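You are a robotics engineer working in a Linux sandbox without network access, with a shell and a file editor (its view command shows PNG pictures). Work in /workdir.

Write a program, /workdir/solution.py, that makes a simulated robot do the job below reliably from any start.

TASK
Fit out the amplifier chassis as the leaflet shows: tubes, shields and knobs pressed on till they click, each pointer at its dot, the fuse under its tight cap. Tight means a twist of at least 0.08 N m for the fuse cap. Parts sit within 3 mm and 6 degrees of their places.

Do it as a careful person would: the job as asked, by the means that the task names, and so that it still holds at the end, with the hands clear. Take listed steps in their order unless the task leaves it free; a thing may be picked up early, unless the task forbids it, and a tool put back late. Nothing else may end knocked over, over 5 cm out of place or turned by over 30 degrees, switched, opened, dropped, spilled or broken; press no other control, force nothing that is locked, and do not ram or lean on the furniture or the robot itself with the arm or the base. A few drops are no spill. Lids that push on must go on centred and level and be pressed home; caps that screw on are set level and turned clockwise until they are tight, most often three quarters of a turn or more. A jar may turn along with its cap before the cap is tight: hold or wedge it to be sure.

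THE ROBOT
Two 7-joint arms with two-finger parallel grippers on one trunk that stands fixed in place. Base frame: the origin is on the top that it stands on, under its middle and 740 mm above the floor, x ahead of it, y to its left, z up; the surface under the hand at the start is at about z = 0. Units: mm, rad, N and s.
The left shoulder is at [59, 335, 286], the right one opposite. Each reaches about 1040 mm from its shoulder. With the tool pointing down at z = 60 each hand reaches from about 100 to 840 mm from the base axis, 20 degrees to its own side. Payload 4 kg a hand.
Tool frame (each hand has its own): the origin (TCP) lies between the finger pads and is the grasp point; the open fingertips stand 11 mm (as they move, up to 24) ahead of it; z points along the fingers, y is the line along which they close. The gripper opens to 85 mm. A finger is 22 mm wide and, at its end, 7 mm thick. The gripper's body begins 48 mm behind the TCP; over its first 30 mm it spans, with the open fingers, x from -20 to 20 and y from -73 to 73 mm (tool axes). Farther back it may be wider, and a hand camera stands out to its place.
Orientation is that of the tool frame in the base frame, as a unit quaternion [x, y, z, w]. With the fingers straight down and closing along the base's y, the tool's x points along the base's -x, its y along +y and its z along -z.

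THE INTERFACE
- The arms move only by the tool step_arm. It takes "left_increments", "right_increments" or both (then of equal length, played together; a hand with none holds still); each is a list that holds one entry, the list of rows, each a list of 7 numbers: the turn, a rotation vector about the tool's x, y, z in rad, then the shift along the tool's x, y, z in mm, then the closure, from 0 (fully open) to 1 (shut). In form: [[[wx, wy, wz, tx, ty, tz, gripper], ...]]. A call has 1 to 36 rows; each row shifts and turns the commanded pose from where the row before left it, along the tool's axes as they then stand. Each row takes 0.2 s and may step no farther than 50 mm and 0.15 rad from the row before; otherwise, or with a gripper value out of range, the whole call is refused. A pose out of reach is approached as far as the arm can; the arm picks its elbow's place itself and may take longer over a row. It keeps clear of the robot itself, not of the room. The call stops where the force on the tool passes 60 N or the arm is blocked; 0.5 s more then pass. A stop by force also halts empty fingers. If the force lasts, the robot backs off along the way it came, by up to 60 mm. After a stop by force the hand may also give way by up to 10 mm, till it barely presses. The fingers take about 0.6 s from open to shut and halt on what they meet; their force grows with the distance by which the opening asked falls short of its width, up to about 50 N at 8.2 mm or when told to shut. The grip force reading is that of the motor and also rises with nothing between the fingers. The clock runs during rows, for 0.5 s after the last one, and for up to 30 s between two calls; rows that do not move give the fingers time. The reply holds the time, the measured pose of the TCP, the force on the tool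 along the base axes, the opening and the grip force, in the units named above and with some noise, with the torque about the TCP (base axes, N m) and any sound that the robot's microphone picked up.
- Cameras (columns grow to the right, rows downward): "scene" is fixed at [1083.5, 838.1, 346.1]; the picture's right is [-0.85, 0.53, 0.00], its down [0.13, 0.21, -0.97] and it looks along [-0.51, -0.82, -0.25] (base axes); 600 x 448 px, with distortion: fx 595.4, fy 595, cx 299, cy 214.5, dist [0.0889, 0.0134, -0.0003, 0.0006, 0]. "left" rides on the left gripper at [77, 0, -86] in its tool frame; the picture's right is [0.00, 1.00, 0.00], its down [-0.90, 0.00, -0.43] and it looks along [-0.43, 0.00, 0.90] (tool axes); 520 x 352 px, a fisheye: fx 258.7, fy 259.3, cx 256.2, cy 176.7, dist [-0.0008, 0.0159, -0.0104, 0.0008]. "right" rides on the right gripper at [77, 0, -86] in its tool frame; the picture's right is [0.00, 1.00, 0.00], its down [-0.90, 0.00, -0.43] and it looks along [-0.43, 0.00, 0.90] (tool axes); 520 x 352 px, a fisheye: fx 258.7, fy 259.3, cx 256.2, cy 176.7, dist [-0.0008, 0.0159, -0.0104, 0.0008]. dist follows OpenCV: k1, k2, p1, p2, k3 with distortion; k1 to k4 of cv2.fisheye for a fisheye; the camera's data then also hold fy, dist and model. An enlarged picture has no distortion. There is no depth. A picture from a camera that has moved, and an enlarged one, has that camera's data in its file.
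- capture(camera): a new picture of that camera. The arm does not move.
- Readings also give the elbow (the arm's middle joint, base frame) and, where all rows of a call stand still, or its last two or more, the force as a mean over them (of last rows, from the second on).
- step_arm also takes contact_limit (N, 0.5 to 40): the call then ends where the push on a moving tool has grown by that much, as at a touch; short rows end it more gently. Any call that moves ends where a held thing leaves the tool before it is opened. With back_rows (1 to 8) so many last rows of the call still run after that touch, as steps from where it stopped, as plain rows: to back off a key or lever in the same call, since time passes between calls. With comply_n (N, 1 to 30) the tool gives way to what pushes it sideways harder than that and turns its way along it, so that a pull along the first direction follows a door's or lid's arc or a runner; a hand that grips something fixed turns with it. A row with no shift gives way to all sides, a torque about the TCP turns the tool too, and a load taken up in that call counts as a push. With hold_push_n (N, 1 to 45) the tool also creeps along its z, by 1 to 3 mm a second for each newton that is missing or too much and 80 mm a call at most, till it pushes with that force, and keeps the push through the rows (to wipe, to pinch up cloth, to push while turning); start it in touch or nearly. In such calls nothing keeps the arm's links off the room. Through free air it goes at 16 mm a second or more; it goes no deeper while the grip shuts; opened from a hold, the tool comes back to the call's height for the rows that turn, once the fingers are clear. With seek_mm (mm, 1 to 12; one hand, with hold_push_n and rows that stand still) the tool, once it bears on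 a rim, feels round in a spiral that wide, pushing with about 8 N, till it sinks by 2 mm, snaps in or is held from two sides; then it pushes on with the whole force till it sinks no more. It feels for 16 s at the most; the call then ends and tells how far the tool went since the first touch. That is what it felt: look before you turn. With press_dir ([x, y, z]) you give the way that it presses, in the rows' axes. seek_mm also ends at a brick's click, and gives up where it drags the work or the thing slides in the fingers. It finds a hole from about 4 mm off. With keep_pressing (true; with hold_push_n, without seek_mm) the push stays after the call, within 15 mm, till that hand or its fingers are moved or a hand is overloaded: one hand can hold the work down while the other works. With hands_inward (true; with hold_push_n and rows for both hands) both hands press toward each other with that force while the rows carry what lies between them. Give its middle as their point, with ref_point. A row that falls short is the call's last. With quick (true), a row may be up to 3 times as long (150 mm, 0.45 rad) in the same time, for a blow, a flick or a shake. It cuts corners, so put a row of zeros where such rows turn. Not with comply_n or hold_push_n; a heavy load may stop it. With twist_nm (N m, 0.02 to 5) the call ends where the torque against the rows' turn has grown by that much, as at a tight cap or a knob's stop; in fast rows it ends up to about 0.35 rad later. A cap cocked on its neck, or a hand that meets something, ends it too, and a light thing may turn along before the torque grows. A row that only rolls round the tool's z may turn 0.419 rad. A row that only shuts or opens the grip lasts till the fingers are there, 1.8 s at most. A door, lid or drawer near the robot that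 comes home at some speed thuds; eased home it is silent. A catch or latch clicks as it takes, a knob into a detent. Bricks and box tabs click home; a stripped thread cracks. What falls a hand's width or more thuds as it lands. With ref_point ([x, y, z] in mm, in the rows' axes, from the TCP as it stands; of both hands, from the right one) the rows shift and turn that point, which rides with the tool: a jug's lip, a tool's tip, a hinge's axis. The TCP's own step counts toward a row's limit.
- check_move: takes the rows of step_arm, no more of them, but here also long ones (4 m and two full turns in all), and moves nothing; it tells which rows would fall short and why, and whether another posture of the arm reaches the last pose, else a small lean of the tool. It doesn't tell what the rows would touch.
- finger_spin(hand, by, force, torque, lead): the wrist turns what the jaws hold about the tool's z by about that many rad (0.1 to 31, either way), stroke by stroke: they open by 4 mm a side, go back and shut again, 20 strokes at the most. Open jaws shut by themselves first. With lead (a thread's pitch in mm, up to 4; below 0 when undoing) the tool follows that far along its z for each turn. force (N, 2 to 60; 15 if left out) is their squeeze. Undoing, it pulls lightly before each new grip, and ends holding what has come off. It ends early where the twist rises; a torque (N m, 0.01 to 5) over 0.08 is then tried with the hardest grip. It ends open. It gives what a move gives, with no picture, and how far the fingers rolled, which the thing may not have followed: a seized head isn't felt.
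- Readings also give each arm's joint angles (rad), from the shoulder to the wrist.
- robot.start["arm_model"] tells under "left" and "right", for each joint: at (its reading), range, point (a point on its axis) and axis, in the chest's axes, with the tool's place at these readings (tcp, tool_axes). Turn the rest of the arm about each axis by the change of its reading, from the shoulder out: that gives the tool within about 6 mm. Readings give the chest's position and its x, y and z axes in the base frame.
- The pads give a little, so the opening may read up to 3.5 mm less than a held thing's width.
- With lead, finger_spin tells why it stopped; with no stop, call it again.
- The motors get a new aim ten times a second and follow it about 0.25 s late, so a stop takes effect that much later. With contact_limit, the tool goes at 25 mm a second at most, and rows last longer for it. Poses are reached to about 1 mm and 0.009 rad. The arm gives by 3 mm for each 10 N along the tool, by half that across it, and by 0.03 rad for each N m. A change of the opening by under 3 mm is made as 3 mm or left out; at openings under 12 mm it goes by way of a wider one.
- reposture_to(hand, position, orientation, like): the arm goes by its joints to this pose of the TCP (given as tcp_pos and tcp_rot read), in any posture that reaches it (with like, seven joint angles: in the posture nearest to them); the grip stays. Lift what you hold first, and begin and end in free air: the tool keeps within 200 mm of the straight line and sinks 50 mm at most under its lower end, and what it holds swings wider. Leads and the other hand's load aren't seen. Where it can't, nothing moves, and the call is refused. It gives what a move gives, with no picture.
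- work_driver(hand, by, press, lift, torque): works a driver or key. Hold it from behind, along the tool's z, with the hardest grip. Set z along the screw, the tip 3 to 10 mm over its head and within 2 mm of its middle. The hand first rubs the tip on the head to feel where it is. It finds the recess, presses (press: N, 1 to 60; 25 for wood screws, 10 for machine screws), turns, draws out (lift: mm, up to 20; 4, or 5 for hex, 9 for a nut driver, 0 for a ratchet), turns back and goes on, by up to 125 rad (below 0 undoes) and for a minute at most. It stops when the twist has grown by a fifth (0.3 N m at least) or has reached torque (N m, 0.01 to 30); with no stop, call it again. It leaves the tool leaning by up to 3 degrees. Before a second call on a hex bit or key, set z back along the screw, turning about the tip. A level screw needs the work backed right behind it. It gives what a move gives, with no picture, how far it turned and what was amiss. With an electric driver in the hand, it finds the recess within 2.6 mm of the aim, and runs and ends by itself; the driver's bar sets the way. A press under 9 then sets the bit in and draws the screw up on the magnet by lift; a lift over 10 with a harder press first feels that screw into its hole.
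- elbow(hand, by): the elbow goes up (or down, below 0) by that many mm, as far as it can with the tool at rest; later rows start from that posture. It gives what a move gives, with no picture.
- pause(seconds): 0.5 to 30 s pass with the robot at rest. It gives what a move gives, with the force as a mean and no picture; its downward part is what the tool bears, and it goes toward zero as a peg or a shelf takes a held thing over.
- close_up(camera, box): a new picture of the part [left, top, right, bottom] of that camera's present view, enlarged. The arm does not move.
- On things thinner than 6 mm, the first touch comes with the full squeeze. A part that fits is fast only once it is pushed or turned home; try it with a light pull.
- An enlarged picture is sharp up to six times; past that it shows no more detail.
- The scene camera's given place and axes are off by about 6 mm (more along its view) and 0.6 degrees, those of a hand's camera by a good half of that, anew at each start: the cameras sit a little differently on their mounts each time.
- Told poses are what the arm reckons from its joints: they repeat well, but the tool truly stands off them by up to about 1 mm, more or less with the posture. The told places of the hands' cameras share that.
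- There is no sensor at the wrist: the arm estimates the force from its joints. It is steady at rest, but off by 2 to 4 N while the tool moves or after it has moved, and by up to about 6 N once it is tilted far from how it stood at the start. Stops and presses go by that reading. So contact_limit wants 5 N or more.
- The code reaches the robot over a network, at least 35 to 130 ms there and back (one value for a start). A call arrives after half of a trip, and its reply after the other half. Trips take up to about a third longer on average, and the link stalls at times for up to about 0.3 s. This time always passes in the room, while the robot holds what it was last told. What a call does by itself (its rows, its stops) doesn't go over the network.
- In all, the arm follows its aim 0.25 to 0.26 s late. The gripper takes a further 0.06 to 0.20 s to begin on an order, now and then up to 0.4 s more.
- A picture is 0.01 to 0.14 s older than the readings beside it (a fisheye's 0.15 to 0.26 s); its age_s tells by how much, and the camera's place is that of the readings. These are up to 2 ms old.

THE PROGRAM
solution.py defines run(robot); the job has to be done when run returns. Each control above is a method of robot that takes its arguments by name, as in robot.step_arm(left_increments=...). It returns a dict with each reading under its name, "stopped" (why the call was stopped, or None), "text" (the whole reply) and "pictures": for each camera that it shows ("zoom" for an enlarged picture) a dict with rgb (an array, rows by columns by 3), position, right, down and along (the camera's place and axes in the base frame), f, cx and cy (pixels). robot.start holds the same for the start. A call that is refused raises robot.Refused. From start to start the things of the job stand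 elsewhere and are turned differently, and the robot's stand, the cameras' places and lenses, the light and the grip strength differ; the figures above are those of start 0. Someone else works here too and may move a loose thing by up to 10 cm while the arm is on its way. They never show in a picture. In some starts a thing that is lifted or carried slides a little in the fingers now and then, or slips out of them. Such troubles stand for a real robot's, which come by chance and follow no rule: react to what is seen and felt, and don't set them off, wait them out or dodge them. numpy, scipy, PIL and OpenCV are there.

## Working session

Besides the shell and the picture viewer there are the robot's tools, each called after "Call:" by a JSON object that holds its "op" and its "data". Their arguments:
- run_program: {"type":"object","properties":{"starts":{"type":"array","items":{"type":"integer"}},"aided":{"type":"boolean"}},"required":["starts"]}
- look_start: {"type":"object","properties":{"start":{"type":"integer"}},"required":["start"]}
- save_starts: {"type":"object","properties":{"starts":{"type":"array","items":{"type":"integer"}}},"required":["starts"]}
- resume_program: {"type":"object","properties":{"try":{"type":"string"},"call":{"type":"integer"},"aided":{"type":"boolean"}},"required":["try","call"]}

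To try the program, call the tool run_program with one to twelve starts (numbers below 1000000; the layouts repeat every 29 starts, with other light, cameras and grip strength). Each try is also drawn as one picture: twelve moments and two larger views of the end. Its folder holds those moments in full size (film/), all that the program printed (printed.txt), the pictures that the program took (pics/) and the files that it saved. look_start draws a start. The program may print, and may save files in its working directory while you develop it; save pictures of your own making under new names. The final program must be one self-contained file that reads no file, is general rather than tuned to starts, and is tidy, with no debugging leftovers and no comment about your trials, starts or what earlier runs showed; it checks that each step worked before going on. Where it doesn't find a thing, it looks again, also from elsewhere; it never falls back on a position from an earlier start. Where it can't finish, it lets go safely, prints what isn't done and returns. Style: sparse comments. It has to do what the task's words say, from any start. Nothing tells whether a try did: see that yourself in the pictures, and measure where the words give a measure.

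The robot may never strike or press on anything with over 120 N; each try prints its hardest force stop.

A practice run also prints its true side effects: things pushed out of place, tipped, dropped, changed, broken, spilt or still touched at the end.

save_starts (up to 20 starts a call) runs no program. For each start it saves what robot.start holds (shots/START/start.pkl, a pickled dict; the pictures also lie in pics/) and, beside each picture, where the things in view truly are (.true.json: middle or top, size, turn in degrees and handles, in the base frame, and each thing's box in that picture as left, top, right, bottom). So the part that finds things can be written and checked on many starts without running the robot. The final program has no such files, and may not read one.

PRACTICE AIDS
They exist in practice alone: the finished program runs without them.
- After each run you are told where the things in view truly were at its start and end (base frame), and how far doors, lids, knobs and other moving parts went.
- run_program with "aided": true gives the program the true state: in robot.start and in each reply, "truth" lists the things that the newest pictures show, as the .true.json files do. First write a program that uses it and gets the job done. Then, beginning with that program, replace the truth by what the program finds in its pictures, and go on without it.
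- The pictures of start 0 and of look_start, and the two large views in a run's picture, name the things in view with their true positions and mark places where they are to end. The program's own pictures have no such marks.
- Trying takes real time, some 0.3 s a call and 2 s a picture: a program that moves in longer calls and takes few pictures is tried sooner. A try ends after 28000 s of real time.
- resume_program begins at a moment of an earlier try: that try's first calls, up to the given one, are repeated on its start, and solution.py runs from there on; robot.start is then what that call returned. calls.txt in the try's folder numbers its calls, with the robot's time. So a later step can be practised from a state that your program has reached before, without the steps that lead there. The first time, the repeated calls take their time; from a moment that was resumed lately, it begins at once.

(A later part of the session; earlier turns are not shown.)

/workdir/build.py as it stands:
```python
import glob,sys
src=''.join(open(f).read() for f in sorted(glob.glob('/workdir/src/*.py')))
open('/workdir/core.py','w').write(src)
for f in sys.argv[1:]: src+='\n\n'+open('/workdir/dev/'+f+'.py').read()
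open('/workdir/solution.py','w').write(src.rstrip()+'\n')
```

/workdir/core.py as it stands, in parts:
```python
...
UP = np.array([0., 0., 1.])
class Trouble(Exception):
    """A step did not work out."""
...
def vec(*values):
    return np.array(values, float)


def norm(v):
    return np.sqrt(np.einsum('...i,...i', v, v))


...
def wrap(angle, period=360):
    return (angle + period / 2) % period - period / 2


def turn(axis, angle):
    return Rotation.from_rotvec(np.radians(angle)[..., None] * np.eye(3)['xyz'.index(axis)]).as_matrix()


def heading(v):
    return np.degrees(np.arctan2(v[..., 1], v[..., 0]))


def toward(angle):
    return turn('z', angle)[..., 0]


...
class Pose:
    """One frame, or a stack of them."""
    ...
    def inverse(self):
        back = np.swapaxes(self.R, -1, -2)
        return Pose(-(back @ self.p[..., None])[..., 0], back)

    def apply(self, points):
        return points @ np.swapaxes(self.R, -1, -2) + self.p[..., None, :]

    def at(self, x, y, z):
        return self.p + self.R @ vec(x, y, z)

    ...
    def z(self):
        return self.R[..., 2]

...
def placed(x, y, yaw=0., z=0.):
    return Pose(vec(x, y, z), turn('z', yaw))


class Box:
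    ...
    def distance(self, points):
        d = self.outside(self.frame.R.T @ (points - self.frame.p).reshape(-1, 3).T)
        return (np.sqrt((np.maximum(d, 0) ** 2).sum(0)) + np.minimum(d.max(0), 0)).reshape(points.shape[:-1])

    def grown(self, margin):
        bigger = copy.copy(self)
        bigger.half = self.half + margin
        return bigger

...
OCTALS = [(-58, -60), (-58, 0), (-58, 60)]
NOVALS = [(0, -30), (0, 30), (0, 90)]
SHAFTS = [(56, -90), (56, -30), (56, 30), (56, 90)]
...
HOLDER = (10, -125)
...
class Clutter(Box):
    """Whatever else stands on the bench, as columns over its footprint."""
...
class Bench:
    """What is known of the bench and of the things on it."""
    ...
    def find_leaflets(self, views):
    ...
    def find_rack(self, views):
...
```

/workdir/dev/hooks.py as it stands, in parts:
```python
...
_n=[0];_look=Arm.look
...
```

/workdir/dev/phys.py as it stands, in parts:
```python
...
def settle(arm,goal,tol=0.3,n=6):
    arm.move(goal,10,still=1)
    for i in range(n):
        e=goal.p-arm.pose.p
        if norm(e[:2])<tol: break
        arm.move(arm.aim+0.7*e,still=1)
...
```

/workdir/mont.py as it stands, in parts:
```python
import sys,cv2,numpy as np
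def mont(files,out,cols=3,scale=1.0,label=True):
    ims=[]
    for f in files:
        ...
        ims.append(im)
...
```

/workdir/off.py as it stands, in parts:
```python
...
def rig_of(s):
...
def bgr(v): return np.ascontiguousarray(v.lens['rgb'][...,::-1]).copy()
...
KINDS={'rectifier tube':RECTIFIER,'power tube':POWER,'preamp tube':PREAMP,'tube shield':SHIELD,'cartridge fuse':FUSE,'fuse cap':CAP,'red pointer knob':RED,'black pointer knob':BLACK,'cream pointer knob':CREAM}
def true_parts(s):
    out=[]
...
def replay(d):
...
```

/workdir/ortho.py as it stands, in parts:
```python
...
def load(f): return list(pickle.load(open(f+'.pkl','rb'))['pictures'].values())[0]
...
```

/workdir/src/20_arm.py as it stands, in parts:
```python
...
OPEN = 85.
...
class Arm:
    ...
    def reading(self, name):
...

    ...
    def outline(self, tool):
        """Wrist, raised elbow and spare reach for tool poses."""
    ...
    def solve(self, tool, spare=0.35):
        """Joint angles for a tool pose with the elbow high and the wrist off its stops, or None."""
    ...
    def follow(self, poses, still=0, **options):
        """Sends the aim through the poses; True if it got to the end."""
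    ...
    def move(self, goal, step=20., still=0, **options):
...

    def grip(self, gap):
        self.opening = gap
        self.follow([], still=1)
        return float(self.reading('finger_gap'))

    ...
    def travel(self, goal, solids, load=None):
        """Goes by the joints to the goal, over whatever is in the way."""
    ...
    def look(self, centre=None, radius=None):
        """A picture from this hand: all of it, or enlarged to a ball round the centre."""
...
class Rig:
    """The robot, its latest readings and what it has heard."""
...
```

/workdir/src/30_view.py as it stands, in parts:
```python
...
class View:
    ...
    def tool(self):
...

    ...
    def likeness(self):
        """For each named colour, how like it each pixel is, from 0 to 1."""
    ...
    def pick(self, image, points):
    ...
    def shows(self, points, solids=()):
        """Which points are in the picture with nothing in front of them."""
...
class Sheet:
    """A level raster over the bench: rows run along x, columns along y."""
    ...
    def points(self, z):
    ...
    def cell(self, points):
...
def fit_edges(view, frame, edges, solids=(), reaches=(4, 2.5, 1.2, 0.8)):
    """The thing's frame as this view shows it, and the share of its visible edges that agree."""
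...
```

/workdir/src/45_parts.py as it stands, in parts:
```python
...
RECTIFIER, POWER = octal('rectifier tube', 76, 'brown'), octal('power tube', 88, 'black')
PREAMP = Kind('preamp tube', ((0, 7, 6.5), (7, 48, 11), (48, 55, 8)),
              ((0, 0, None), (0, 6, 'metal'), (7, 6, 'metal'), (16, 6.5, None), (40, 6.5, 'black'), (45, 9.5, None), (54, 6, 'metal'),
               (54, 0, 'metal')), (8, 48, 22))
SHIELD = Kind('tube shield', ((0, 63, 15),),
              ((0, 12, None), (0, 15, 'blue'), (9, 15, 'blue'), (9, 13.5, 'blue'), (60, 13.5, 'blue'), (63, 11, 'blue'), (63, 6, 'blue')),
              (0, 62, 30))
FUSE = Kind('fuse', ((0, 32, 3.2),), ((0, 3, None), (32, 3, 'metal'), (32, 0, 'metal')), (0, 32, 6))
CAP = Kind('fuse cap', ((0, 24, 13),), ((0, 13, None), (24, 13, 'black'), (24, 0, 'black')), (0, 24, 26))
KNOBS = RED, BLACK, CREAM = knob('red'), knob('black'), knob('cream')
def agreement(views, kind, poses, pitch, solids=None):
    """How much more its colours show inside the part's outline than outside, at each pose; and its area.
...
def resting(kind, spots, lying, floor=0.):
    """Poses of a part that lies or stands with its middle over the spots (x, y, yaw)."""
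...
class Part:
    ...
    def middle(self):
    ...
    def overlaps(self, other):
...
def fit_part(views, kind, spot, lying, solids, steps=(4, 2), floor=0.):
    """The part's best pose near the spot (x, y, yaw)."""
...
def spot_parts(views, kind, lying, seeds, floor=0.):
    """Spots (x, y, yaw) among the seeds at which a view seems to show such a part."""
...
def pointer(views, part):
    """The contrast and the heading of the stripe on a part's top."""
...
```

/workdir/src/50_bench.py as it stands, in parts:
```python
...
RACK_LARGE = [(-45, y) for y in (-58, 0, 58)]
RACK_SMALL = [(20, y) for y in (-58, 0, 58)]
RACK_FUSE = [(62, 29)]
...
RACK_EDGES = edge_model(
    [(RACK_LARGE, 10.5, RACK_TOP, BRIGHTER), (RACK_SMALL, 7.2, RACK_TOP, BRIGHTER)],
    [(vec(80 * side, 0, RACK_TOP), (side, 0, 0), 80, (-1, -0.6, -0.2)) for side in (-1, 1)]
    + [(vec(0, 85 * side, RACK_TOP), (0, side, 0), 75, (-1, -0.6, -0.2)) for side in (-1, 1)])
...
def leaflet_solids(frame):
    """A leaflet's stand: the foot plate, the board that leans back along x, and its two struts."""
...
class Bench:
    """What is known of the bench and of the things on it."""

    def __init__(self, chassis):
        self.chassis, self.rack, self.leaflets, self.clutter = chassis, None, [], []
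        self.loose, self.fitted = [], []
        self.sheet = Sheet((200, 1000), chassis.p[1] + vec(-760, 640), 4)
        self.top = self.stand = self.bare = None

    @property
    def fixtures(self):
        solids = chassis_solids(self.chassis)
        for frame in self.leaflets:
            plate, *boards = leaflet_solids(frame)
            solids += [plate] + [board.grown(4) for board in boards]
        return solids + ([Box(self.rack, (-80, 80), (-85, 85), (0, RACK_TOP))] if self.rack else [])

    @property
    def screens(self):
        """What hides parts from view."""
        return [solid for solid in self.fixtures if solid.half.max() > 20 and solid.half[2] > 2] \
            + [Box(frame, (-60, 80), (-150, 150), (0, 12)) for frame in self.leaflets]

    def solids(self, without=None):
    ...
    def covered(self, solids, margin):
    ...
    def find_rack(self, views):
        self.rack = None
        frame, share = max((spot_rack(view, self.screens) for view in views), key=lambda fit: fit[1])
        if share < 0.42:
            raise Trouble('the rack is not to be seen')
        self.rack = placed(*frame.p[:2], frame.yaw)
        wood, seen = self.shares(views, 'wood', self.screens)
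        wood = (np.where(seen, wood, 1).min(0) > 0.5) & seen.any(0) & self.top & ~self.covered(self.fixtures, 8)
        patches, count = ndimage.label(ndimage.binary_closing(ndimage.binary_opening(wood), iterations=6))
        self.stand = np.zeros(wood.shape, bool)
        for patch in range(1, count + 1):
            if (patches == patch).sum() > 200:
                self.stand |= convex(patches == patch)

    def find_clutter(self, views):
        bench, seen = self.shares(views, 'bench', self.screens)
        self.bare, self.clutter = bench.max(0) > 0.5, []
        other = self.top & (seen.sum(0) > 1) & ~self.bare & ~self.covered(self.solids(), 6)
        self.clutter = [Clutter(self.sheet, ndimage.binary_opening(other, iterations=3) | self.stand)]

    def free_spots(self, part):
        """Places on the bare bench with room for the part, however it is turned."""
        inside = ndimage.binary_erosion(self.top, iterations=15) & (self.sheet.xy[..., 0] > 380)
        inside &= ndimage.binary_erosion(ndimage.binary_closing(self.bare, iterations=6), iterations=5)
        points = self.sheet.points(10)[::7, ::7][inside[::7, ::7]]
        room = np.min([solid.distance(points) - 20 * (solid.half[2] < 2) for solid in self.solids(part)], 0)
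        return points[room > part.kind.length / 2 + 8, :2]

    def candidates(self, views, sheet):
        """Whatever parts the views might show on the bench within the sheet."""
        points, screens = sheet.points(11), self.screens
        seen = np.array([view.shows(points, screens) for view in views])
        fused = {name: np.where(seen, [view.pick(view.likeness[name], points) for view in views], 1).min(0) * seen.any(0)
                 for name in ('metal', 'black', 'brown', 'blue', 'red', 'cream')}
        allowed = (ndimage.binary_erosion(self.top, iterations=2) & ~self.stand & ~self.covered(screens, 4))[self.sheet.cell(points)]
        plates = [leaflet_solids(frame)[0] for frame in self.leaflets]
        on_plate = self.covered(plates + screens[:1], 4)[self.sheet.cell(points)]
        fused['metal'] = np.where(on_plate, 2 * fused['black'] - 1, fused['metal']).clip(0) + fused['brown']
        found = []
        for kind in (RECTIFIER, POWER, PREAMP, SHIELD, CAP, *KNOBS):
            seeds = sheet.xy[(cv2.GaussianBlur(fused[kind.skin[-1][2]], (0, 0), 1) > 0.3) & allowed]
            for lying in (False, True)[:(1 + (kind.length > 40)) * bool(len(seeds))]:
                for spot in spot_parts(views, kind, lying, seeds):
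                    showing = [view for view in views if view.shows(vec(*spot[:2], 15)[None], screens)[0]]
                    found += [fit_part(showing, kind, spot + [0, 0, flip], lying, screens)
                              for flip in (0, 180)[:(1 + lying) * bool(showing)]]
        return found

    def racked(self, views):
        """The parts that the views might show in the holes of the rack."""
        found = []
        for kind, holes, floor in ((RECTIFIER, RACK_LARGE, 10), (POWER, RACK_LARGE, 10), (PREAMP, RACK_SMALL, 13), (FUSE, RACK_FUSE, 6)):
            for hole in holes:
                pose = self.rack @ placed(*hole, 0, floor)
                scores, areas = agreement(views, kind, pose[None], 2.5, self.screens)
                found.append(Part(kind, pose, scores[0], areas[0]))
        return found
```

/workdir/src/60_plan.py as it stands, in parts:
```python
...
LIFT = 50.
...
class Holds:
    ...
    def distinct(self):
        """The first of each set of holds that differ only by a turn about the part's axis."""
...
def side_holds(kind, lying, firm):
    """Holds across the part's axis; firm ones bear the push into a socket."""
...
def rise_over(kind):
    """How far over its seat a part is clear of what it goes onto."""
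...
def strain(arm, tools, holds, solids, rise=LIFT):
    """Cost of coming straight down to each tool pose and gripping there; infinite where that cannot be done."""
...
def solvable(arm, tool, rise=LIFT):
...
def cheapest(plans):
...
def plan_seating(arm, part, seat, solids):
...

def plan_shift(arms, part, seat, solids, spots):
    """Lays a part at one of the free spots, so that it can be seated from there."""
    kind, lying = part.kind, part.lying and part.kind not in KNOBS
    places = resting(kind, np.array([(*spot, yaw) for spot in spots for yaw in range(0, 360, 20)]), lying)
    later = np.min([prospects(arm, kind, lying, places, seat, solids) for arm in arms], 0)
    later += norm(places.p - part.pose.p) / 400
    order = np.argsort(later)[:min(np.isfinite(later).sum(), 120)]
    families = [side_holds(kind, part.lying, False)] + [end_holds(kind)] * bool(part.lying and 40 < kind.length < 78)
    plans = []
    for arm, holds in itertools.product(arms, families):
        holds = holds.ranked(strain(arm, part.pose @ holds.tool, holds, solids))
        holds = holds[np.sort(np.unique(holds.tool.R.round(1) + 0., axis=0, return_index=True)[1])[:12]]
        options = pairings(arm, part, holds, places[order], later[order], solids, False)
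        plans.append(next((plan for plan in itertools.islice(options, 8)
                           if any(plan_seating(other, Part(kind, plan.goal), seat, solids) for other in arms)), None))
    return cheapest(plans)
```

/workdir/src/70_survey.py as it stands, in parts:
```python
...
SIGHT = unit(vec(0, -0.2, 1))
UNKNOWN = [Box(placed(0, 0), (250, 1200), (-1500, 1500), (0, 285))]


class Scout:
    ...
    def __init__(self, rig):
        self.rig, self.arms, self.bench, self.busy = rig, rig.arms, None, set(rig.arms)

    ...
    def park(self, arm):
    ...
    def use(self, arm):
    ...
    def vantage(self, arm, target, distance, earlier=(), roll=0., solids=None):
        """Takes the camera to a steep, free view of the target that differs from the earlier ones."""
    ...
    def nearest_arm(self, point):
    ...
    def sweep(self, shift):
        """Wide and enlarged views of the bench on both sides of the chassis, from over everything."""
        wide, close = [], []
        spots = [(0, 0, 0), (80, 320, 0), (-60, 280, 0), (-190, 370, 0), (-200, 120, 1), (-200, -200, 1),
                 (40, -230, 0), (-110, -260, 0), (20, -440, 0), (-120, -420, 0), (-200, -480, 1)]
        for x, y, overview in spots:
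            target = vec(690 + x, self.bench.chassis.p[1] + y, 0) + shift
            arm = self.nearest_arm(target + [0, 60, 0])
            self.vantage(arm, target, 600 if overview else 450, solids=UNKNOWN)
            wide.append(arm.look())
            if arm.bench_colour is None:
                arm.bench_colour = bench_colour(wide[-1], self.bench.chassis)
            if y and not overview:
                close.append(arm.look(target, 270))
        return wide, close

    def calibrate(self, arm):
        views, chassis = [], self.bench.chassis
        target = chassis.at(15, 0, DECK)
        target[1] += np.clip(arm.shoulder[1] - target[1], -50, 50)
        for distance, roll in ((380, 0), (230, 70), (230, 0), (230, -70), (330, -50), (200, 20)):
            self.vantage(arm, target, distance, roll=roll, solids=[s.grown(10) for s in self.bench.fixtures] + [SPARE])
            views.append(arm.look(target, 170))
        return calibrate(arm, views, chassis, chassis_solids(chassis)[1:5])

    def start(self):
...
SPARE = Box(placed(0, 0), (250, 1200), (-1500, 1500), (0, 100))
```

```bash
cd /workdir && export OMP_NUM_THREADS=1 OPENBLAS_NUM_THREADS=1 && cat > t21.py <<'E'
from off import *
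import sys,time
ims=[]
for d in sys.argv[1:]:
    s,rig,V,C,wide,close=replay(d)
    B=Bench(C);B.find_leaflets(wide);B.find_rack(close)
    sh=Sheet((480,860),B.rack.p[1]+vec(-380,100),1.2);P=sh.points(10)
    vs=[v for v in close if v.shows(P).mean()>.5]
    for v in vs[-2:]:
        im=v.pick(v.lens['rgb'],P)[...,::-1].copy()
        m=B.stand[B.sheet.cell(P)];im[m^ndimage.binary_erosion(m)]=(0,0,255);ims.append(im[::-1,::-1])
    w=np.array([v.pick(v.likeness['wood'],P)*v.shows(P) for v in vs]);ims.append(np.dstack([(w.mean(0)*255).astype(np.uint8)]*3)[::-1,::-1])
mont(ims,'v/m.png',3)
E
python3 t21.py runs/022_start0 runs/022_start23
```

```text
(no output)
```

View /workdir/v/m.png

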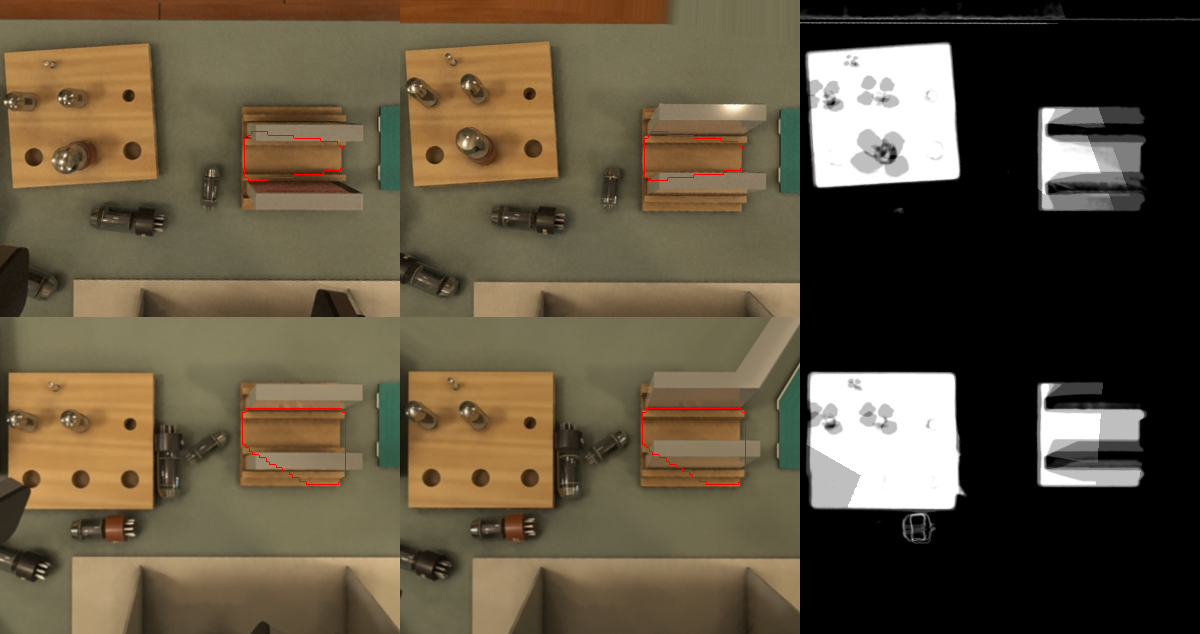

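```bash
cd /workdir && export OMP_NUM_THREADS=1 OPENBLAS_NUM_THREADS=1 && python3 - <<'E'
p='src/50_bench.py';s=open(p).read()
s=s.replace("wood = (np.where(seen, wood, 1).min(0) > 0.5) & seen.any(0) & self.top & ~self.covered(self.fixtures, 8)",
"wood = (wood.sum(0) > 0.3 * seen.sum(0)) & ndimage.binary_erosion(self.top, iterations=5) & ~self.covered(self.fixtures, 8)")
s=s.replace("ndimage.binary_closing(ndimage.binary_opening(wood), iterations=6)","ndimage.binary_closing(ndimage.binary_opening(wood), iterations=4)")
s=s[:s.index("    def candidates(")]+'''    def candidates(self, views, sheet):
        """Whatever parts the views might show on the bench within the sheet."""
        points, screens = sheet.points(11), self.screens
        seen = np.array([view.shows(points, screens) for view in views])
        fused = {name: np.where(seen, [view.pick(view.likeness[name], points) for view in views], 1).min(0) * seen.any(0)
                 for name in ('metal', 'black', 'brown', 'blue', 'red', 'cream')}
        plates = self.covered([leaflet_solids(frame)[0] for frame in self.leaflets] + screens[:1], 4)[self.sheet.cell(points)]
        fused['metal'] = np.where(plates, 2 * fused['black'] - 1, fused['metal']).clip(0) + fused['brown']
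        under_boards = [Box(frame, (-200, 45), (-212, 212), (0, 12)) for frame in self.leaflets]
        allowed = ndimage.binary_erosion(self.top, iterations=2) & ~ndimage.binary_dilation(self.stand) \\
            & ~self.covered(screens + under_boards, 4)
        found = []
        for kind in (RECTIFIER, POWER, PREAMP, SHIELD, CAP, *KNOBS):
            likely = cv2.GaussianBlur(fused[kind.skin[-1][2]], (0, 0), 1) > 0.3
            seeds = sheet.xy[likely & allowed[self.sheet.cell(points)]]
            for lying in (False, True)[:(1 + (kind.length > 40)) * bool(len(seeds))]:
                for spot in spot_parts(views, kind, lying, seeds):
                    showing = [view for view in views if view.shows(vec(*spot[:2], 15)[None], screens)[0]]
                    found += [fit_part(showing, kind, spot + [0, 0, flip], lying, screens)
                              for flip in (0, 180)[:(1 + lying) * bool(showing)]]
        nearest = min([frame.p[0] for frame in self.leaflets], default=350)
        return [part for part in found if allowed[self.sheet.cell(part.middle)]
                and (part.middle[0] > nearest or part.kind in (SHIELD, *KNOBS))]

    def racked(self, views):
        """The parts that the views might show in the holes of the rack."""
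        found = []
        for kind, holes, floor in ((RECTIFIER, RACK_LARGE, 10), (POWER, RACK_LARGE, 10), (PREAMP, RACK_SMALL, 13),
                                   (FUSE, RACK_FUSE, 6)):
            for hole in holes:
                pose = self.rack @ placed(*hole, 0, floor)
                scores, areas = agreement(views, kind, pose[None], 2.5, self.screens)
                found.append(Part(kind, pose, scores[0] + 0.1, areas[0]))
        return found

    def take_stock(self, views, sheet, within=lambda part: True):
        """Puts the parts that best explain the views in place of those believed to be there."""
        kept, found = [part for part in self.loose if not within(part)], []
        for part in self.candidates(views, sheet) + self.racked(views):
            if part.score > 0.33 and part.kind.length < 30:
                contrast, angle = pointer(views, part)
                if (contrast > 0.15) != (part.kind in KNOBS):
                    continue
                part.pose = placed(*part.pose.p[:2], angle)
            if part.score > 0.33:
                found.append(part)
        chosen = []
        for part in sorted(found, key=lambda part: -part.evidence):
            if not any(part.overlaps(other) or other.overlaps(part) for other in chosen):
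                chosen.append(part)
        chosen = [part for part in chosen if within(part)]
        self.loose = chosen + [part for part in kept if not any(part.overlaps(other) for other in chosen)]
'''
open(p,'w').write(s)
p='src/45_parts.py';s=open(p).read()
s=s.replace('''    @property
    def solids(self):''','''    @property
    def evidence(self):
        upright_on_pins = self.kind.hull[0][2] < self.kind.radius and not self.lying and self.pose.p[2] < 3
        return (self.score - (0.42 if upright_on_pins else 0.3)) * self.area

    @property
    def solids(self):''')
open(p,'w').write(s)
E
python3 build.py; cat > t20.py <<'E'
from off import *
import sys,time
for d in sys.argv[1:]:
    s,rig,V,C,wide,close=replay(d);t=time.time()
    B=Bench(C);B.find_leaflets(wide);B.find_rack(close);t1=time.time()
    B.take_stock(close,Sheet((320,900),C.p[1]+vec(-600,560),4));B.find_clutter(wide+close)
    T=true_parts(s%29);out=[];hit=set()
    for c in B.loose:
        i=min(range(len(T)),key=lambda i:norm(T[i][1]-c.middle));t=T[i];ok=t[0] is c.kind and t[2]==c.lying and norm(t[1]-c.middle)<7
        if ok: hit.add(i)
        else: out.append(f'FALSE {c.kind.name[:6]}{"L" if c.lying else "S"} {c.score:.2f} {c.middle.round()}')
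    out+=[f'MISS {t[0].name[:6]}{t[1]}' for i,t in enumerate(T) if i not in hit]
    print(s,len(B.leaflets),round(time.time()-t1,1),*out)
    im=np.dstack([(B.clutter[0].away<1)*255,B.bare*90,B.covered(B.solids()[:len(B.fixtures)]+[x for p in B.loose for x in p.solids],0)*200]).astype(np.uint8)
    im[B.sheet.cell(B.free_spots(Part(POWER,placed(0,0))))]=255
    cv2.imwrite(f'v/map{s}.png',im[::-1,::-1])
E
python3 t20.py runs/022_start0 > v/a.txt & python3 t20.py runs/022_start23 runs/022_start28 > v/b.txt; wait; cat v/a.txt v/b.txt; python3 mont.py v/m.png 3 1.4 v/map0.png v/map23.png v/map28.png
```

```text
0 2 10.2
23 2 11.5 FALSE power L 0.33 [ 768. -199.   16.] MISS tube s[623. 632.  32.] MISS cream [600. 556.   9.]
28 2 9.1 MISS tube s[521. 736.  32.]
```

View /workdir/v/m.png

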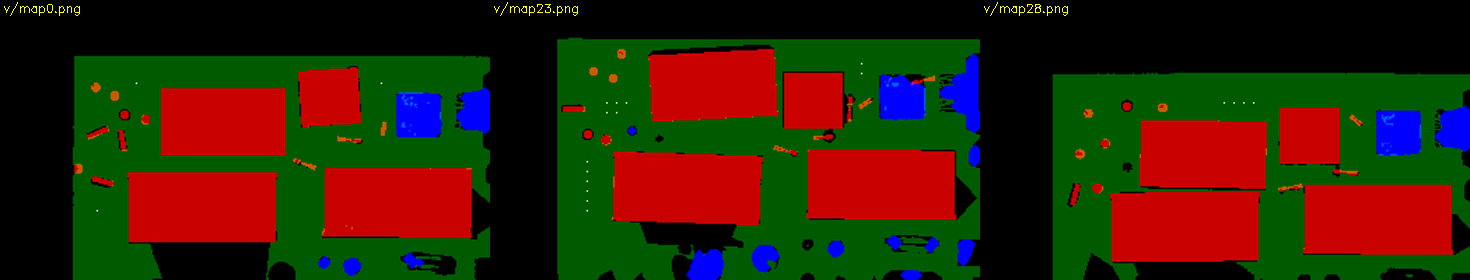

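```bash
cd /workdir && export OMP_NUM_THREADS=1 OPENBLAS_NUM_THREADS=1 && python3 - <<'E'
p='src/50_bench.py';s=open(p).read()
s=s.replace("Box(frame, (-200, 45), (-212, 212), (0, 12))","Box(frame, (-94, 45), (-210, 210), (0, 12))")
s=s.replace("self.bare, self.clutter = bench.max(0) > 0.5, []","self.bare, self.clutter = bench.sum(0) > 0.25 * seen.sum(0), []")
old=s[s.index("    def free_spots"):s.index("    def candidates")]
s=s.replace(old,'''    def free_places(self, part, lying):
        """Poses on the bare bench, away from its rim, at which the part would touch nothing."""
        inside = ndimage.binary_erosion(self.top, iterations=10) & (self.sheet.xy[..., 0] > 380)
        inside &= ndimage.binary_erosion(ndimage.binary_closing(self.bare, iterations=6), iterations=4)
        spots, yaws = self.sheet.xy[::6, ::6][inside[::6, ::6]], np.arange(0, 360, 20)
        places = resting(part.kind, np.c_[np.repeat(spots, len(yaws), 0), np.tile(yaws, len(spots))], lying)
        axes = places.apply(np.linspace(0, part.kind.length, 4)[:, None] * UP)
        room = np.min([solid.distance(axes).min(1) for solid in self.solids(part)], 0) - part.kind.radius
        return places[(room > 12) & inside[self.sheet.cell(axes)].all(1)]

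''')
open(p,'w').write(s)

p='src/60_plan.py';s=open(p).read()
old=s[s.index("def plan_shift"):s.index("    later = np.min([prospects")]
s=s.replace(old,'''def plan_shift(arms, part, seat, bench):
    """Lays a part at a free place from which it can be seated."""
    kind, lying, solids = part.kind, part.lying and part.kind.length > 30, bench.solids(part)
    places = bench.free_places(part, lying)
    places = places[::len(places.p) // 1500 + 1]
''')
open(p,'w').write(s)

p='src/70_survey.py';s=open(p).read()
s=s.replace("solids=[s.grown(10) for s in self.bench.fixtures] + [SPARE])","solids=solids)")
s=s.replace("        views, chassis = [], self.bench.chassis\n","        views, chassis = [], self.bench.chassis\n        solids = [solid.grown(10) for solid in self.bench.fixtures] + unknown(100)\n")
s=s.replace("UNKNOWN = [Box(placed(0, 0), (250, 1200), (-1500, 1500), (0, 285))]\n",'''

def unknown(height):
    return [Box(placed(0, 0), (250, 1200), (-1500, 1500), (0, height))]


UNKNOWN = unknown(285)
''')
s=s[:s.index("        return wide, close\n\n\nSPARE")]+'''        self.study(wide, close)

    def study(self, wide, close):
        bench = self.bench
        bench.find_leaflets(wide)
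        bench.find_rack(close)
        bench.take_stock(close, Sheet((320, 920), bench.chassis.p[1] + vec(-600, 560), 4))
        bench.find_clutter(wide + close)

    def search(self):
        """Surveys the bench anew, each time from other places."""
        self.searches += 1
        self.study(*self.sweep(60 * toward(130 * self.searches)))

    def inspect(self, part):
        """Looks closely at where the part is believed to be; returns the part of that kind found there, or None."""
        arm, views, bench, centre = self.nearest_arm(part.middle), [], self.bench, part.middle
        for _ in range(2):
            self.vantage(arm, centre, 230, views)
            views.append(arm.look(centre, 105))
        if bench.in_rack(part):
            bench.refit_rack(views)
        sheet = Sheet(centre[0] + vec(-72, 72), centre[1] + vec(-72, 72), 4)
        bench.take_stock(views, sheet, lambda other: norm((other.middle - centre)[:2]) < 40)
        near = [other for other in bench.loose if other.kind is part.kind and norm(other.middle - centre) < 42]
        found = min(near, key=lambda other: norm(other.middle - centre), default=None)
        if found and not bench.in_rack(found):
            refine(views, found, bench.screens)
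        return found
'''
s=s.replace("self.rig, self.arms, self.bench, self.busy = rig, rig.arms, None, set(rig.arms)","self.rig, self.arms, self.busy = rig, rig.arms, set(rig.arms)\n        self.bench, self.searches = None, 0")
open(p,'w').write(s)

p='src/50_bench.py';s=open(p).read()
s=s.replace('''    def find_clutter(self''','''    def refit_rack(self, views):
        fits = [fit_edges(view, self.rack, RACK_EDGES, self.screens[:3]) for view in views]
        frames = [frame for frame, share in fits if share > 0.4]
        if not frames:
            raise Trouble('the rack is not where it was')
        rack = placed(*np.mean([frame.p[:2] for frame in frames], 0), frames[0].yaw)
        for part in filter(self.in_rack, self.loose):
            part.pose = rack @ self.rack.inverse() @ part.pose
        self.rack = rack

    def in_rack(self, part):
        return not part.lying and bool((np.abs(self.rack.inverse().at(*part.pose.p)[:2]) < [80, 85]).all())

    def find_clutter(self''')
open(p,'w').write(s)

p='src/45_parts.py';s=open(p).read()
s+='''

def refine(views, part, solids):
    """Sets a part's pose as finely as close views allow."""
    spot = vec(*part.middle[:2], heading(part.pose.z))
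    part.pose = fit_part(views, part.kind, spot, part.lying, solids, (1, 0.5)).pose
    if part.kind in KNOBS:
        part.pose = placed(*part.pose.p[:2], pointer(views, part)[1])
'''
open(p,'w').write(s)

p='src/20_arm.py';s=open(p).read()
s=s.replace('''    def grip(self, gap):''','''    def settle(self, goal, tolerance=0.4):
        """Moves to the goal and takes up what the joints fall short."""
        self.move(goal, 15, still=1)
        for _ in range(4):
            miss = goal.p - self.pose.p
            if norm(miss[:2]) < tolerance and abs(miss[2]) < 2 * tolerance:
                break
            self.move(self.aim + 0.7 * miss.clip(-3, 3), still=1)

    def ease(self):
        """Gives way till the tool barely presses."""
        for _ in range(6):
            force = self.reading('contact_force')
            if norm(force) < 7:
                break
            self.move(self.aim + force / 3.5, still=1)

    def rise(self, height):
        """Goes straight up, as far as the reach allows."""
        steps = np.arange(1., height + 1)
        tools = Pose(self.aim.p + steps[:, None] * UP, np.tile(self.aim.R, (len(steps), 1, 1)))
        self.move(self.aim + np.cumprod(self.outline(tools)[2] > -3).sum() * UP, 12, still=1)

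    def grip(self, gap):''')
open(p,'w').write(s)
E
cat > src/80_job.py <<'E'


# ---------------------------------------------------------------- the job

@dataclass
class Step:
    """A part, its place on the chassis, and the heights of its foot at first touch and when seated."""
    kind: Kind
    place: tuple
    touch: float
    seated: float
    push: float = 45.

    def __str__(self):
        return f'{self.kind.name} at {self.place}'


STEPS = [Step(kind, place, 67.5, 57) for kind, place in zip((RECTIFIER, POWER, POWER), OCTALS)] \
    + [Step(PREAMP, place, 65.5, 58) for place in NOVALS] + [Step(SHIELD, place, 65, 57) for place in NOVALS] \
    + [Step(FUSE, HOLDER, 75, 63, 10), Step(CAP, HOLDER, 76, 72, 10)] \
    + [Step(kind, place, 70.5, 58) for kind, place in zip((RED, BLACK, BLACK, CREAM), SHAFTS)]


class Fitter(Scout):
    """Takes the parts and puts them in."""

    def __init__(self, rig):
        super().__init__(rig)
        self.held = self.in_hand = None

    def seat_of(self, step):
        return self.bench.chassis @ placed(*step.place, 180, step.seated)

    def plan(self, part, seat, thorough):
        direct = cheapest(plan_seating(arm, part, seat, self.bench.solids(part)) for arm in self.arms)
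        if not thorough or self.bench.in_rack(part) or direct and direct.cost < 24:
            return direct
        shift = plan_shift(self.arms, part, seat, self.bench)
        return shift if shift and (not direct or shift.cost < direct.cost + 8) else direct

    def choose(self, step):
        """The plan for the handiest part of the kind that a close look confirms."""
        def effort(part):
            plan = self.plan(part, seat, False)
            return (plan.cost if plan else 40) + 100 * max(0.45 - part.score, 0)

        seat = self.seat_of(step)
        for part in sorted([part for part in self.bench.loose if part.kind is step.kind], key=effort):
            part = self.inspect(part)
            if plan := part and self.plan(part, seat, True):
                return plan
        self.search()
        raise Trouble(f'no {step.kind.name} could be taken')

    def take(self, plan):
        arm, part, hold = plan.arm, plan.part, plan.hold
        grasp = part.pose @ hold.tool
        self.use(arm)
        arm.grip(hold.opening)
        arm.travel(grasp + LIFT * UP, self.solids())
        arm.follow([], still=1)
        self.confirm(arm, part)
        if not arm.move(grasp + 3 * UP, 10, contact_limit=12):
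            raise Trouble(f'the fingers met something over the {part.kind.name}')
        arm.settle(grasp)
        gap = arm.grip(0)
        if not -4.5 < gap - hold.width < 2:
            raise Trouble(f'the fingers shut to {gap:.1f} mm on the {part.kind.name}')
        self.bench.loose.remove(part)
        self.held, self.in_hand = plan, centred(arm.pose.inverse() @ part.pose, part.kind, hold)
        arm.rise(LIFT)
        self.check_grip()

    def confirm(self, arm, part):
        view = arm.look(part.middle, 70)

    def check_grip(self):
        plan = self.held
        if plan.arm.reading('finger_gap') < plan.hold.width - 4.5:
            self.held = None
            raise Trouble(f'the {plan.part.kind.name} slipped out')

    def carry(self, goal, height):
        """Brings the held part that high over the goal."""
        arm = self.held.arm
        arm.travel(goal @ self.in_hand.inverse() + height * UP, self.solids(), Part(self.held.part.kind, self.in_hand).balls)
        arm.follow([], still=1)
        self.check_grip()

    def let_go(self, pose, parts):
        plan, self.held = self.held, None
        plan.arm.ease()
        plan.arm.grip(plan.hold.opening)
        parts.append(Part(plan.part.kind, pose, 1.))
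        top = pose.p[2] + (2 * plan.part.kind.radius if parts[-1].lying else plan.part.kind.length)
        plan.arm.rise(max(top + 45 - plan.arm.pose.p[2], LIFT))

    def lay_down(self, goal):
        arm = self.held.arm
        self.carry(goal, LIFT)
        arm.move(goal @ self.in_hand.inverse() + 8 * UP, 12)
        arm.move(arm.aim - 10 * UP, 2.5, contact_limit=7)
        self.let_go(goal, self.bench.loose)

    def press_in(self, step):
        arm, seat = self.held.arm, self.held.goal
        self.carry(seat, rise_over(step.kind))
        view = arm.look(seat.p, 130)
        over = seat @ self.in_hand.inverse() + (step.touch - step.seated + 3) * UP
        for width in (4, 6, 9):
            if not arm.move(over, 10, contact_limit=12):
                over.p[2] = arm.pose.p[2] + 3
            arm.settle(over)
            heard = len(self.rig.sounds)
            arm.follow([], still=3, hold_push_n=step.push, seek_mm=width, press_dir=(-UP @ arm.aim.R).tolist())
            arm.aim = arm.pose
            self.check_grip()
            short = (arm.pose @ self.in_hand).p[2] - step.seated
            print('   short', short.round(1), 'off', ((arm.pose @ self.in_hand).p - seat.p).round(1), self.rig.sounds[heard:])
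            if any('snap' in sound for sound in self.rig.sounds[heard:]) if step.push > 20 else short < 2:
                self.let_go(seat, self.bench.fitted)
                return
            arm.move(arm.aim + (over.p[2] - arm.pose.p[2]) * UP, 5)
        arm.rise(rise_over(step.kind))
        raise Trouble(f'the {step} would not go in')

    def tighten(self, cap):
        """Turns the cap clockwise about its axis, stroke by stroke, till it resists twice running."""
        arm, hold, sweep = plan_strokes(self.arms, cap, self.bench.solids(cap))
        self.use(arm)
        arm.grip(hold.opening)
        arm.travel(cap.pose @ hold.tool + LIFT * UP, self.solids())
        turned = resisted = 0
        while resisted < 2:
            if turned > 2200:
                raise Trouble('the fuse cap does not get tight')
            axis = cap.pose - min(turned / 360, 3) * UP
            poses = [axis @ placed(0, 0, -angle) @ hold.tool for angle in np.linspace(0, sweep, int(sweep / 6) + 1)]
            if not arm.move(poses[0], 10, contact_limit=12):
                raise Trouble('the fingers met something over the fuse cap')
            arm.settle(poses[0])
            if abs(arm.grip(hold.width - 6) - hold.width) > 4:
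                raise Trouble('the fuse cap is not on its holder')
            free = arm.follow(poses[1:], twist_nm=0.25)
            done = wrap(poses[0].yaw - arm.pose.yaw)
            print('   stroke', round(done), round(turned), arm.reading('moment'), arm.reading('contact_force'))
            turned, resisted = turned + done, 0 if free else resisted + 1
            arm.grip(hold.opening)
            arm.follow([pose for pose in poses if wrap(poses[0].yaw - pose.yaw) < done][:0:-1])
        arm.rise(LIFT)

    def recover(self):
        """Gets the hands empty and clear after a step has failed."""
        if self.held:
            self.lay_down(self.held.part.pose)
        for arm in self.busy:
            if arm.pose.p[2] < 150:
                arm.ease()
                arm.grip(max(arm.opening, min(arm.reading('finger_gap') + 12, OPEN)))
                arm.rise(LIFT)

    def fit(self, step):
        for _ in range(6):
            try:
                plan = self.choose(step)
                print(step, plan.arm.side, 'seat' if plan.seats else 'shift', plan.part.middle.round(), 'L' * plan.part.lying, round(plan.cost))
                self.take(plan)
                if plan.seats:
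                    return self.press_in(step)
                self.lay_down(plan.goal)
            except Trouble as trouble:
                print(f'{step}: {trouble}; trying again')
                self.recover()
        raise Trouble(f'the {step} could not be fitted')


def run(robot):
    fitter, left = Fitter(Rig(robot)), list(STEPS)
    try:
        fitter.start()
        while left:
            fitter.fit(left[0])
            if left[0].kind is CAP:
                fitter.tighten(fitter.bench.fitted[-1])
            left.pop(0)
        print('All parts are fitted.')
    except Trouble as trouble:
        print(f'Stopped: {trouble}. Not done: {", ".join(map(str, left))}.')
    for arm in list(fitter.busy):
        fitter.park(arm)
E
cat >> src/60_plan.py <<'E'


def plan_strokes(arms, cap, solids):
    """The arm, the hold at which a clockwise stroke begins, and the stroke's angle."""
    options, yaws = [], np.arange(0, -360, -15.)
    for arm in arms:
        holds = side_holds(CAP, False, True).distinct()
        tools = (cap.pose - 3 * UP) @ Pose(np.zeros((len(yaws), 3)), turn('z', yaws)) @ holds.tool[:, None]
        costs = np.tile(holds.cost[:, None] + strain(arm, tools, holds, solids), 2)
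        for span in (2, 3, 4, 6):
            worst = np.lib.stride_tricks.sliding_window_view(costs, span + 1, 1).max(-1)[:, :len(yaws)] + 30 / span
            options += [(worst[i, j], span, arm, holds[i], yaws[j]) for i, j in np.argwhere(np.isfinite(worst))]
    for _, span, arm, hold, yaw in sorted(options, key=lambda option: option[0])[:150]:
        hold = replace(hold, tool=placed(0, 0, yaw) @ hold.tool)
        ends = [arm.solve(cap.pose @ placed(0, 0, -angle) @ hold.tool) for angle in (0, 15 * span)]
        if all(end is not None for end in ends) and np.abs(ends[0] - ends[1]).max() < 2.2 and solvable(arm, cap.pose @ hold.tool):
            return arm, hold, 15 * span
    raise Trouble('no way to turn the fuse cap')


def centred(pose, kind, hold):
    """A part's pose in tool axes once the pads have squared it up between them."""
    planned, middle = hold.tool.inverse(), pose.at(0, 0, kind.length / 2) * [1, 0, 1]
    R = turn('y', np.degrees(Rotation.from_matrix(pose.R @ planned.R.T).as_rotvec()[1])) @ planned.R
    return Pose(middle - kind.length / 2 * R[:, 2], R)
E
cat > dev/log.py <<'E'
def _true(rig,kind,near):
    names={'fuse':'cartridge fuse'};n=names.get(kind.name,kind.name.replace(' knob',' pointer knob'))
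    L=[t for t in rig.last_truth or [] if t['name']==n]
    return min(L,key=lambda t:norm(vec(*t['centre'])-near),default=None)
def _err(f,label,pose,kind):
    m=pose.at(0,0,kind.length/2);t=_true(f.rig,kind,m)
    if t: print(f'   [{label}] true-believed',(t['centre']-m).round(1),'tilt',t['tilt'],'/',round(float(np.degrees(np.arccos(pose.z[2].clip(-1,1)))),1),'yaw',round(wrap(t['yaw']+90-pose.yaw)) if kind in KNOBS else '')
_confirm=Fitter.confirm
def confirm(self,arm,part):
    self.rig.note=(part.kind.name,part.pose.p.tolist(),part.pose.R.tolist());_err(self,'pick',part.pose,part.kind);_confirm(self,arm,part);self.rig.note=None
Fitter.confirm=confirm
_carry=Fitter.carry
def carry(self,goal,h):
    _carry(self,goal,h);p=self.held.arm.pose@self.in_hand;k=self.held.part.kind;_err(self,'held',p,k)
    self.rig.note=(k.name,p.p.tolist(),p.R.tolist())
Fitter.carry=carry
_fit=Fitter.fit
def fit(self,step):
    import time
    self.rig.note=None;print(f'== call {self.rig.count} cpu {time.process_time():.0f}');return _fit(self,step)
Fitter.fit=fit
E
python3 build.py hooks log; python3 -c "import core"; sed -i 's/B.free_spots(Part(POWER,placed(0,0)))/B.free_places(Part(POWER,placed(0,0)),True).at(0,0,44)/' t20.py; python3 t20.py runs/022_start0 > v/a.txt & python3 t20.py runs/022_start23 runs/022_start28 > v/b.txt; wait; cat v/a.txt v/b.txt
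```

```text
0 2 9.5
23 2 12.8 FALSE black S 0.39 [320. -85.  10.] FALSE power L 0.33 [ 768. -199.   16.]
28 2 10.3
```

Call:
{"op": "run_program", "data": {"starts": [9], "aided": true}}

```text
start 9: the program ran to its end; ended at 166 s after 123 calls; force stops 0; side effects: none; picture: runs/023_start9/film.png
truly, at the start (base frame, mm): amplifier chassis middle [650.0, 356.0, 58.0], turned 89.0 degrees; cartridge fuse middle [732.0, 91.0, 22.0], turned 87.0 degrees; rectifier tube middle [624.0, 69.0, 48.0], turned 87.0 degrees; power tube middle [632.0, -73.0, 16.0], turned -158.0 degrees; power tube middle [627.0, 127.0, 54.0], turned 87.0 degrees; preamp tube middle [694.0, -35.0, 11.0], turned -11.0 degrees; preamp tube middle [689.0, 65.0, 41.0], turned 87.0 degrees; preamp tube middle [692.0, 123.0, 41.0], turned 87.0 degrees; tube shield middle [582.0, 612.0, 32.0], turned 73.0 degrees; tube shield middle [591.0, 676.0, 32.0], turned 112.0 degrees; tube shield middle [429.0, 773.0, 15.0], turned 46.0 degrees; fuse cap middle [744.0, 688.0, 12.0], turned -147.0 degrees; red pointer knob middle [681.0, 697.0, 9.0], turned 146.0 degrees; black pointer knob middle [806.0, 626.0, 9.0], turned -176.0 degrees; black pointer knob middle [518.0, 666.0, 9.0], turned -175.0 degrees; cream pointer knob middle [646.0, 572.0, 9.0], turned -69.0 degrees
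truly, at the end (base frame, mm): amplifier chassis middle [650.0, 356.0, 58.0], turned 89.0 degrees; cartridge fuse middle [732.0, 91.0, 22.0], turned 87.0 degrees; rectifier tube middle [624.0, 69.0, 48.0], turned 87.0 degrees; power tube middle [632.0, -73.0, 16.0], turned -158.0 degrees; power tube middle [627.0, 127.0, 54.0], turned 87.0 degrees; preamp tube middle [694.0, -35.0, 11.0], turned -11.0 degrees; preamp tube middle [689.0, 65.0, 41.0], turned 87.0 degrees; preamp tube middle [692.0, 123.0, 41.0], turned 87.0 degrees; tube shield middle [582.0, 612.0, 32.0], turned 73.0 degrees; tube shield middle [591.0, 676.0, 32.0], turned 112.0 degrees; tube shield middle [429.0, 773.0, 15.0], turned 46.0 degrees; fuse cap middle [744.0, 688.0, 12.0], turned -147.0 degrees; red pointer knob middle [681.0, 697.0, 9.0], turned 146.0 degrees; black pointer knob middle [806.0, 626.0, 9.0], turned -176.0 degrees; black pointer knob middle [518.0, 666.0, 9.0], turned -175.0 degrees; cream pointer knob middle [646.0, 572.0, 9.0], turned -69.0 degrees
== call 67 cpu 20
rectifier tube at (-58, -60): no rectifier tube could be taken; trying again
rectifier tube at (-58, -60): no free way for the arm; trying again
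rectifier tube at (-58, -60): no free way for the arm; trying again
rectifier tube at (-58, -60): no free way for the arm; trying again
rectifier tube at (-58, -60): no free way for the arm; trying again
rectifier tube at (-58, -60): no free way for the arm; trying again
Stopped: the rectifier tube at (-58, -60) could not be fitted. Not done: rectifier tube at (-58, -60), power tube at (-58, 0), power tube at (-58, 60), preamp tube at (0, -30), preamp tube at (0, 30), preamp tube at (0, 90), tube shield at (0, -30), tube shield at (0, 30), tube shield at (0, 90), fuse at (10, -125), fuse cap at (10, -125), red knob at (56, -90), black knob at (56, -30), black knob at (56, 30), cream knob at (56, 90).
```

```bash
cd /workdir && export OMP_NUM_THREADS=1 OPENBLAS_NUM_THREADS=1 && cat >> dev/log.py <<'E'
def _dump(self,name):
    b=self.bench;P=lambda p:(p.p,p.R)
    _pk.dump(dict(chassis=P(b.chassis),rack=P(b.rack),leaflets=[P(f) for f in b.leaflets],away=b.clutter[0].away.astype('f4'),origin=b.sheet.origin,top=b.top,bare=b.bare,stand=b.stand,
        loose=[(p.kind.name,P(p.pose),p.score,p.area) for p in b.loose],fitted=[(p.kind.name,P(p.pose),1,0) for p in b.fitted],
        arms=[(a.side,a.mount_error,a.bench_colour,P(a.mount)) for a in self.arms],call=self.rig.count,n=_n[0]),open(name,'wb'))
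_choose=Fitter.choose
def choose(self,step):
    _dump(self,f's{self.rig.count:04d}.pkl');return _choose(self,step)
Fitter.choose=choose
_inspect=Fitter.inspect
def inspect(self,part):
    self.rig.note=(part.kind.name,part.pose.p.tolist(),part.pose.R.tolist());r=_inspect(self,part);self.rig.note=None
    if r is None: print('   not confirmed',part.kind.name,part.middle.round(),round(part.score,2),'view',_n[0],[(p.kind.name,p.middle.round(),round(p.score,2)) for p in self.bench.loose if norm(p.middle-part.middle)<60])
    return r
Fitter.inspect=inspect
E
cat >> off.py <<'E'
KN={k.name:k for k in KINDS.values()}
def load_state(f):
    d=pickle.load(open(f,'rb'));s=int(f.split('start')[-1].split('/')[0]);rig=rig_of(s);F=Fitter(rig)
    b=F.bench=Bench(Pose(*d['chassis']));b.sheet=Sheet((200,1000),d['origin'][1]+vec(0,1400-1e-3),4)
    b.rack=Pose(*d['rack']);b.leaflets=[Pose(*x) for x in d['leaflets']];b.top,b.bare,b.stand=d['top'],d['bare'],d['stand']
    b.clutter=[Clutter(b.sheet,d['away']<1)]
    b.loose,b.fitted=([Part(KN[n],Pose(*p),sc,a) for n,p,sc,a in d[k]] for k in('loose','fitted'))
    F.arms=[]
    for side,err,col,m in d['arms']:
        a=rig.arms[side=='right'];a.mount_error,a.bench_colour,a.mount=err,col,Pose(*m);F.arms.append(a)
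    F.d=d;return F
E
cat > t22.py <<'E'
from off import *
import sys
d=sys.argv[1]
s,rig,V,C,wide,close=replay(d)
B=Bench(C);B.find_leaflets(wide);B.find_rack(close);print(B.rack.p,B.rack.yaw)
print([f'{r.kind.name[:3]}{r.score:.2f}/{r.area:.0f}' for r in B.racked(close)])
I=[v for v in V if v.d['tag']=='inspect']
for k in range(0,len(I),2): print([f'{r.kind.name[:3]}{r.score:.2f}/{r.area:.0f}' for r in B.racked(I[k:k+2])])
print([(v.name[-8:-4],v.d['tag']) for v in V[24:]])
E
python3 t22.py runs/023_start9; tail -5 runs/023_start9/moves.txt
```

```text
[667.95  65.38   0.  ] -3.166262064820363
['rec0.12/1685', 'rec0.51/1685', 'rec0.31/1685', 'pow0.10/1866', 'pow0.49/1866', 'pow0.54/1864', 'pre0.10/559', 'pre0.60/557', 'pre0.61/553', 'fus0.60/178']
['rec0.13/1250', 'rec0.42/1097', 'rec0.25/1267', 'pow0.10/1290', 'pow0.50/1095', 'pow0.50/1311', 'pre0.09/362', 'pre0.63/335', 'pre0.58/366', 'fus0.57/95']
['rec0.13/1249', 'rec0.42/1097', 'rec0.25/1267', 'pow0.10/1290', 'pow0.50/1095', 'pow0.50/1311', 'pre0.09/361', 'pre0.63/335', 'pre0.59/366', 'fus0.57/95']
['rec0.13/1250', 'rec0.42/1097', 'rec0.26/1266', 'pow0.10/1290', 'pow0.50/1095', 'pow0.50/1311', 'pre0.09/362', 'pre0.63/335', 'pre0.58/366', 'fus0.53/95']
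[('v025', 'calibrate'), ('v026', 'calibrate'), ('v027', 'sweep'), ('v028', 'sweep'), ('v029', 'sweep'), ('v030', 'sweep'), ('v031', 'sweep'), ('v032', 'sweep'), ('v033', 'sweep'), ('v034', 'sweep'), ('v035', 'sweep'), ('v036', 'sweep'), ('v037', 'sweep'), ('v038', 'sweep'), ('v039', 'sweep'), ('v040', 'sweep'), ('v041', 'sweep'), ('v042', 'sweep'), ('v043', 'sweep'), ('v044', 'sweep'), ('v045', 'inspect'), ('v046', 'inspect'), ('v047', 'inspect'), ('v048', 'inspect'), ('v049', 'inspect')]
117 repo l 159.6 [579.3, 89.2, 183.7] e [0.4, 0.3, -0.4] F [1.2, 0.4, -1.8] Mz -0.08 gap 85.1 q [0.4, 0.6, 0.0, 1.5, -0.0, 0.9, 0.0] ('dq', 0.02) 
118 step l 160.4 [579.3, 89.2, 183.7] e [0.4, 0.3, -0.4] F [1.2, 0.3, -1.8] Mz -0.08 gap 85.1 q [0.4, 0.6, 0.0, 1.5, -0.0, 0.9, 0.0]  
120 repo l 161.7 [579.3, 89.2, 183.7] e [0.4, 0.3, -0.4] F [1.2, 0.3, -1.8] Mz -0.08 gap 85.1 q [0.4, 0.6, 0.0, 1.5, -0.0, 0.9, 0.0] ('dq', 0.02) 
121 step l 162.5 [579.3, 89.2, 183.7] e [0.4, 0.3, -0.4] F [1.2, 0.4, -1.8] Mz -0.08 gap 85.1 q [0.4, 0.6, 0.0, 1.5, -0.0, 0.9, 0.0]  
123 repo l 166.2 [329.7, 520.5, 420.5] e [-0.3, 0.5, 0.5] F [2.4, 1.4, -0.2] Mz -0.09 gap 85.1 q [-0.6, -0.1, 0.0, 1.6, -0.0, 1.5, 0.1] ('dq', 0.02) 
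```

```bash
cd /workdir && export OMP_NUM_THREADS=1 OPENBLAS_NUM_THREADS=1 && cat > t23.py <<'E'
from off import *
import sys
s,rig,V,C,wide,close=replay('runs/023_start9')
I=[v for v in V if v.d['tag']=='inspect'][:2]
ims=[]
for v in I:
    ims.append(bgr(v)); L=v.likeness
    ims.append((np.dstack([L['black'],L['wood'],L['brown']])*255).astype(np.uint8))
mont(ims,'v/m.png',4,0.75)
v=I[1]
E
python3 t23.py
```

```text
(no output)
```

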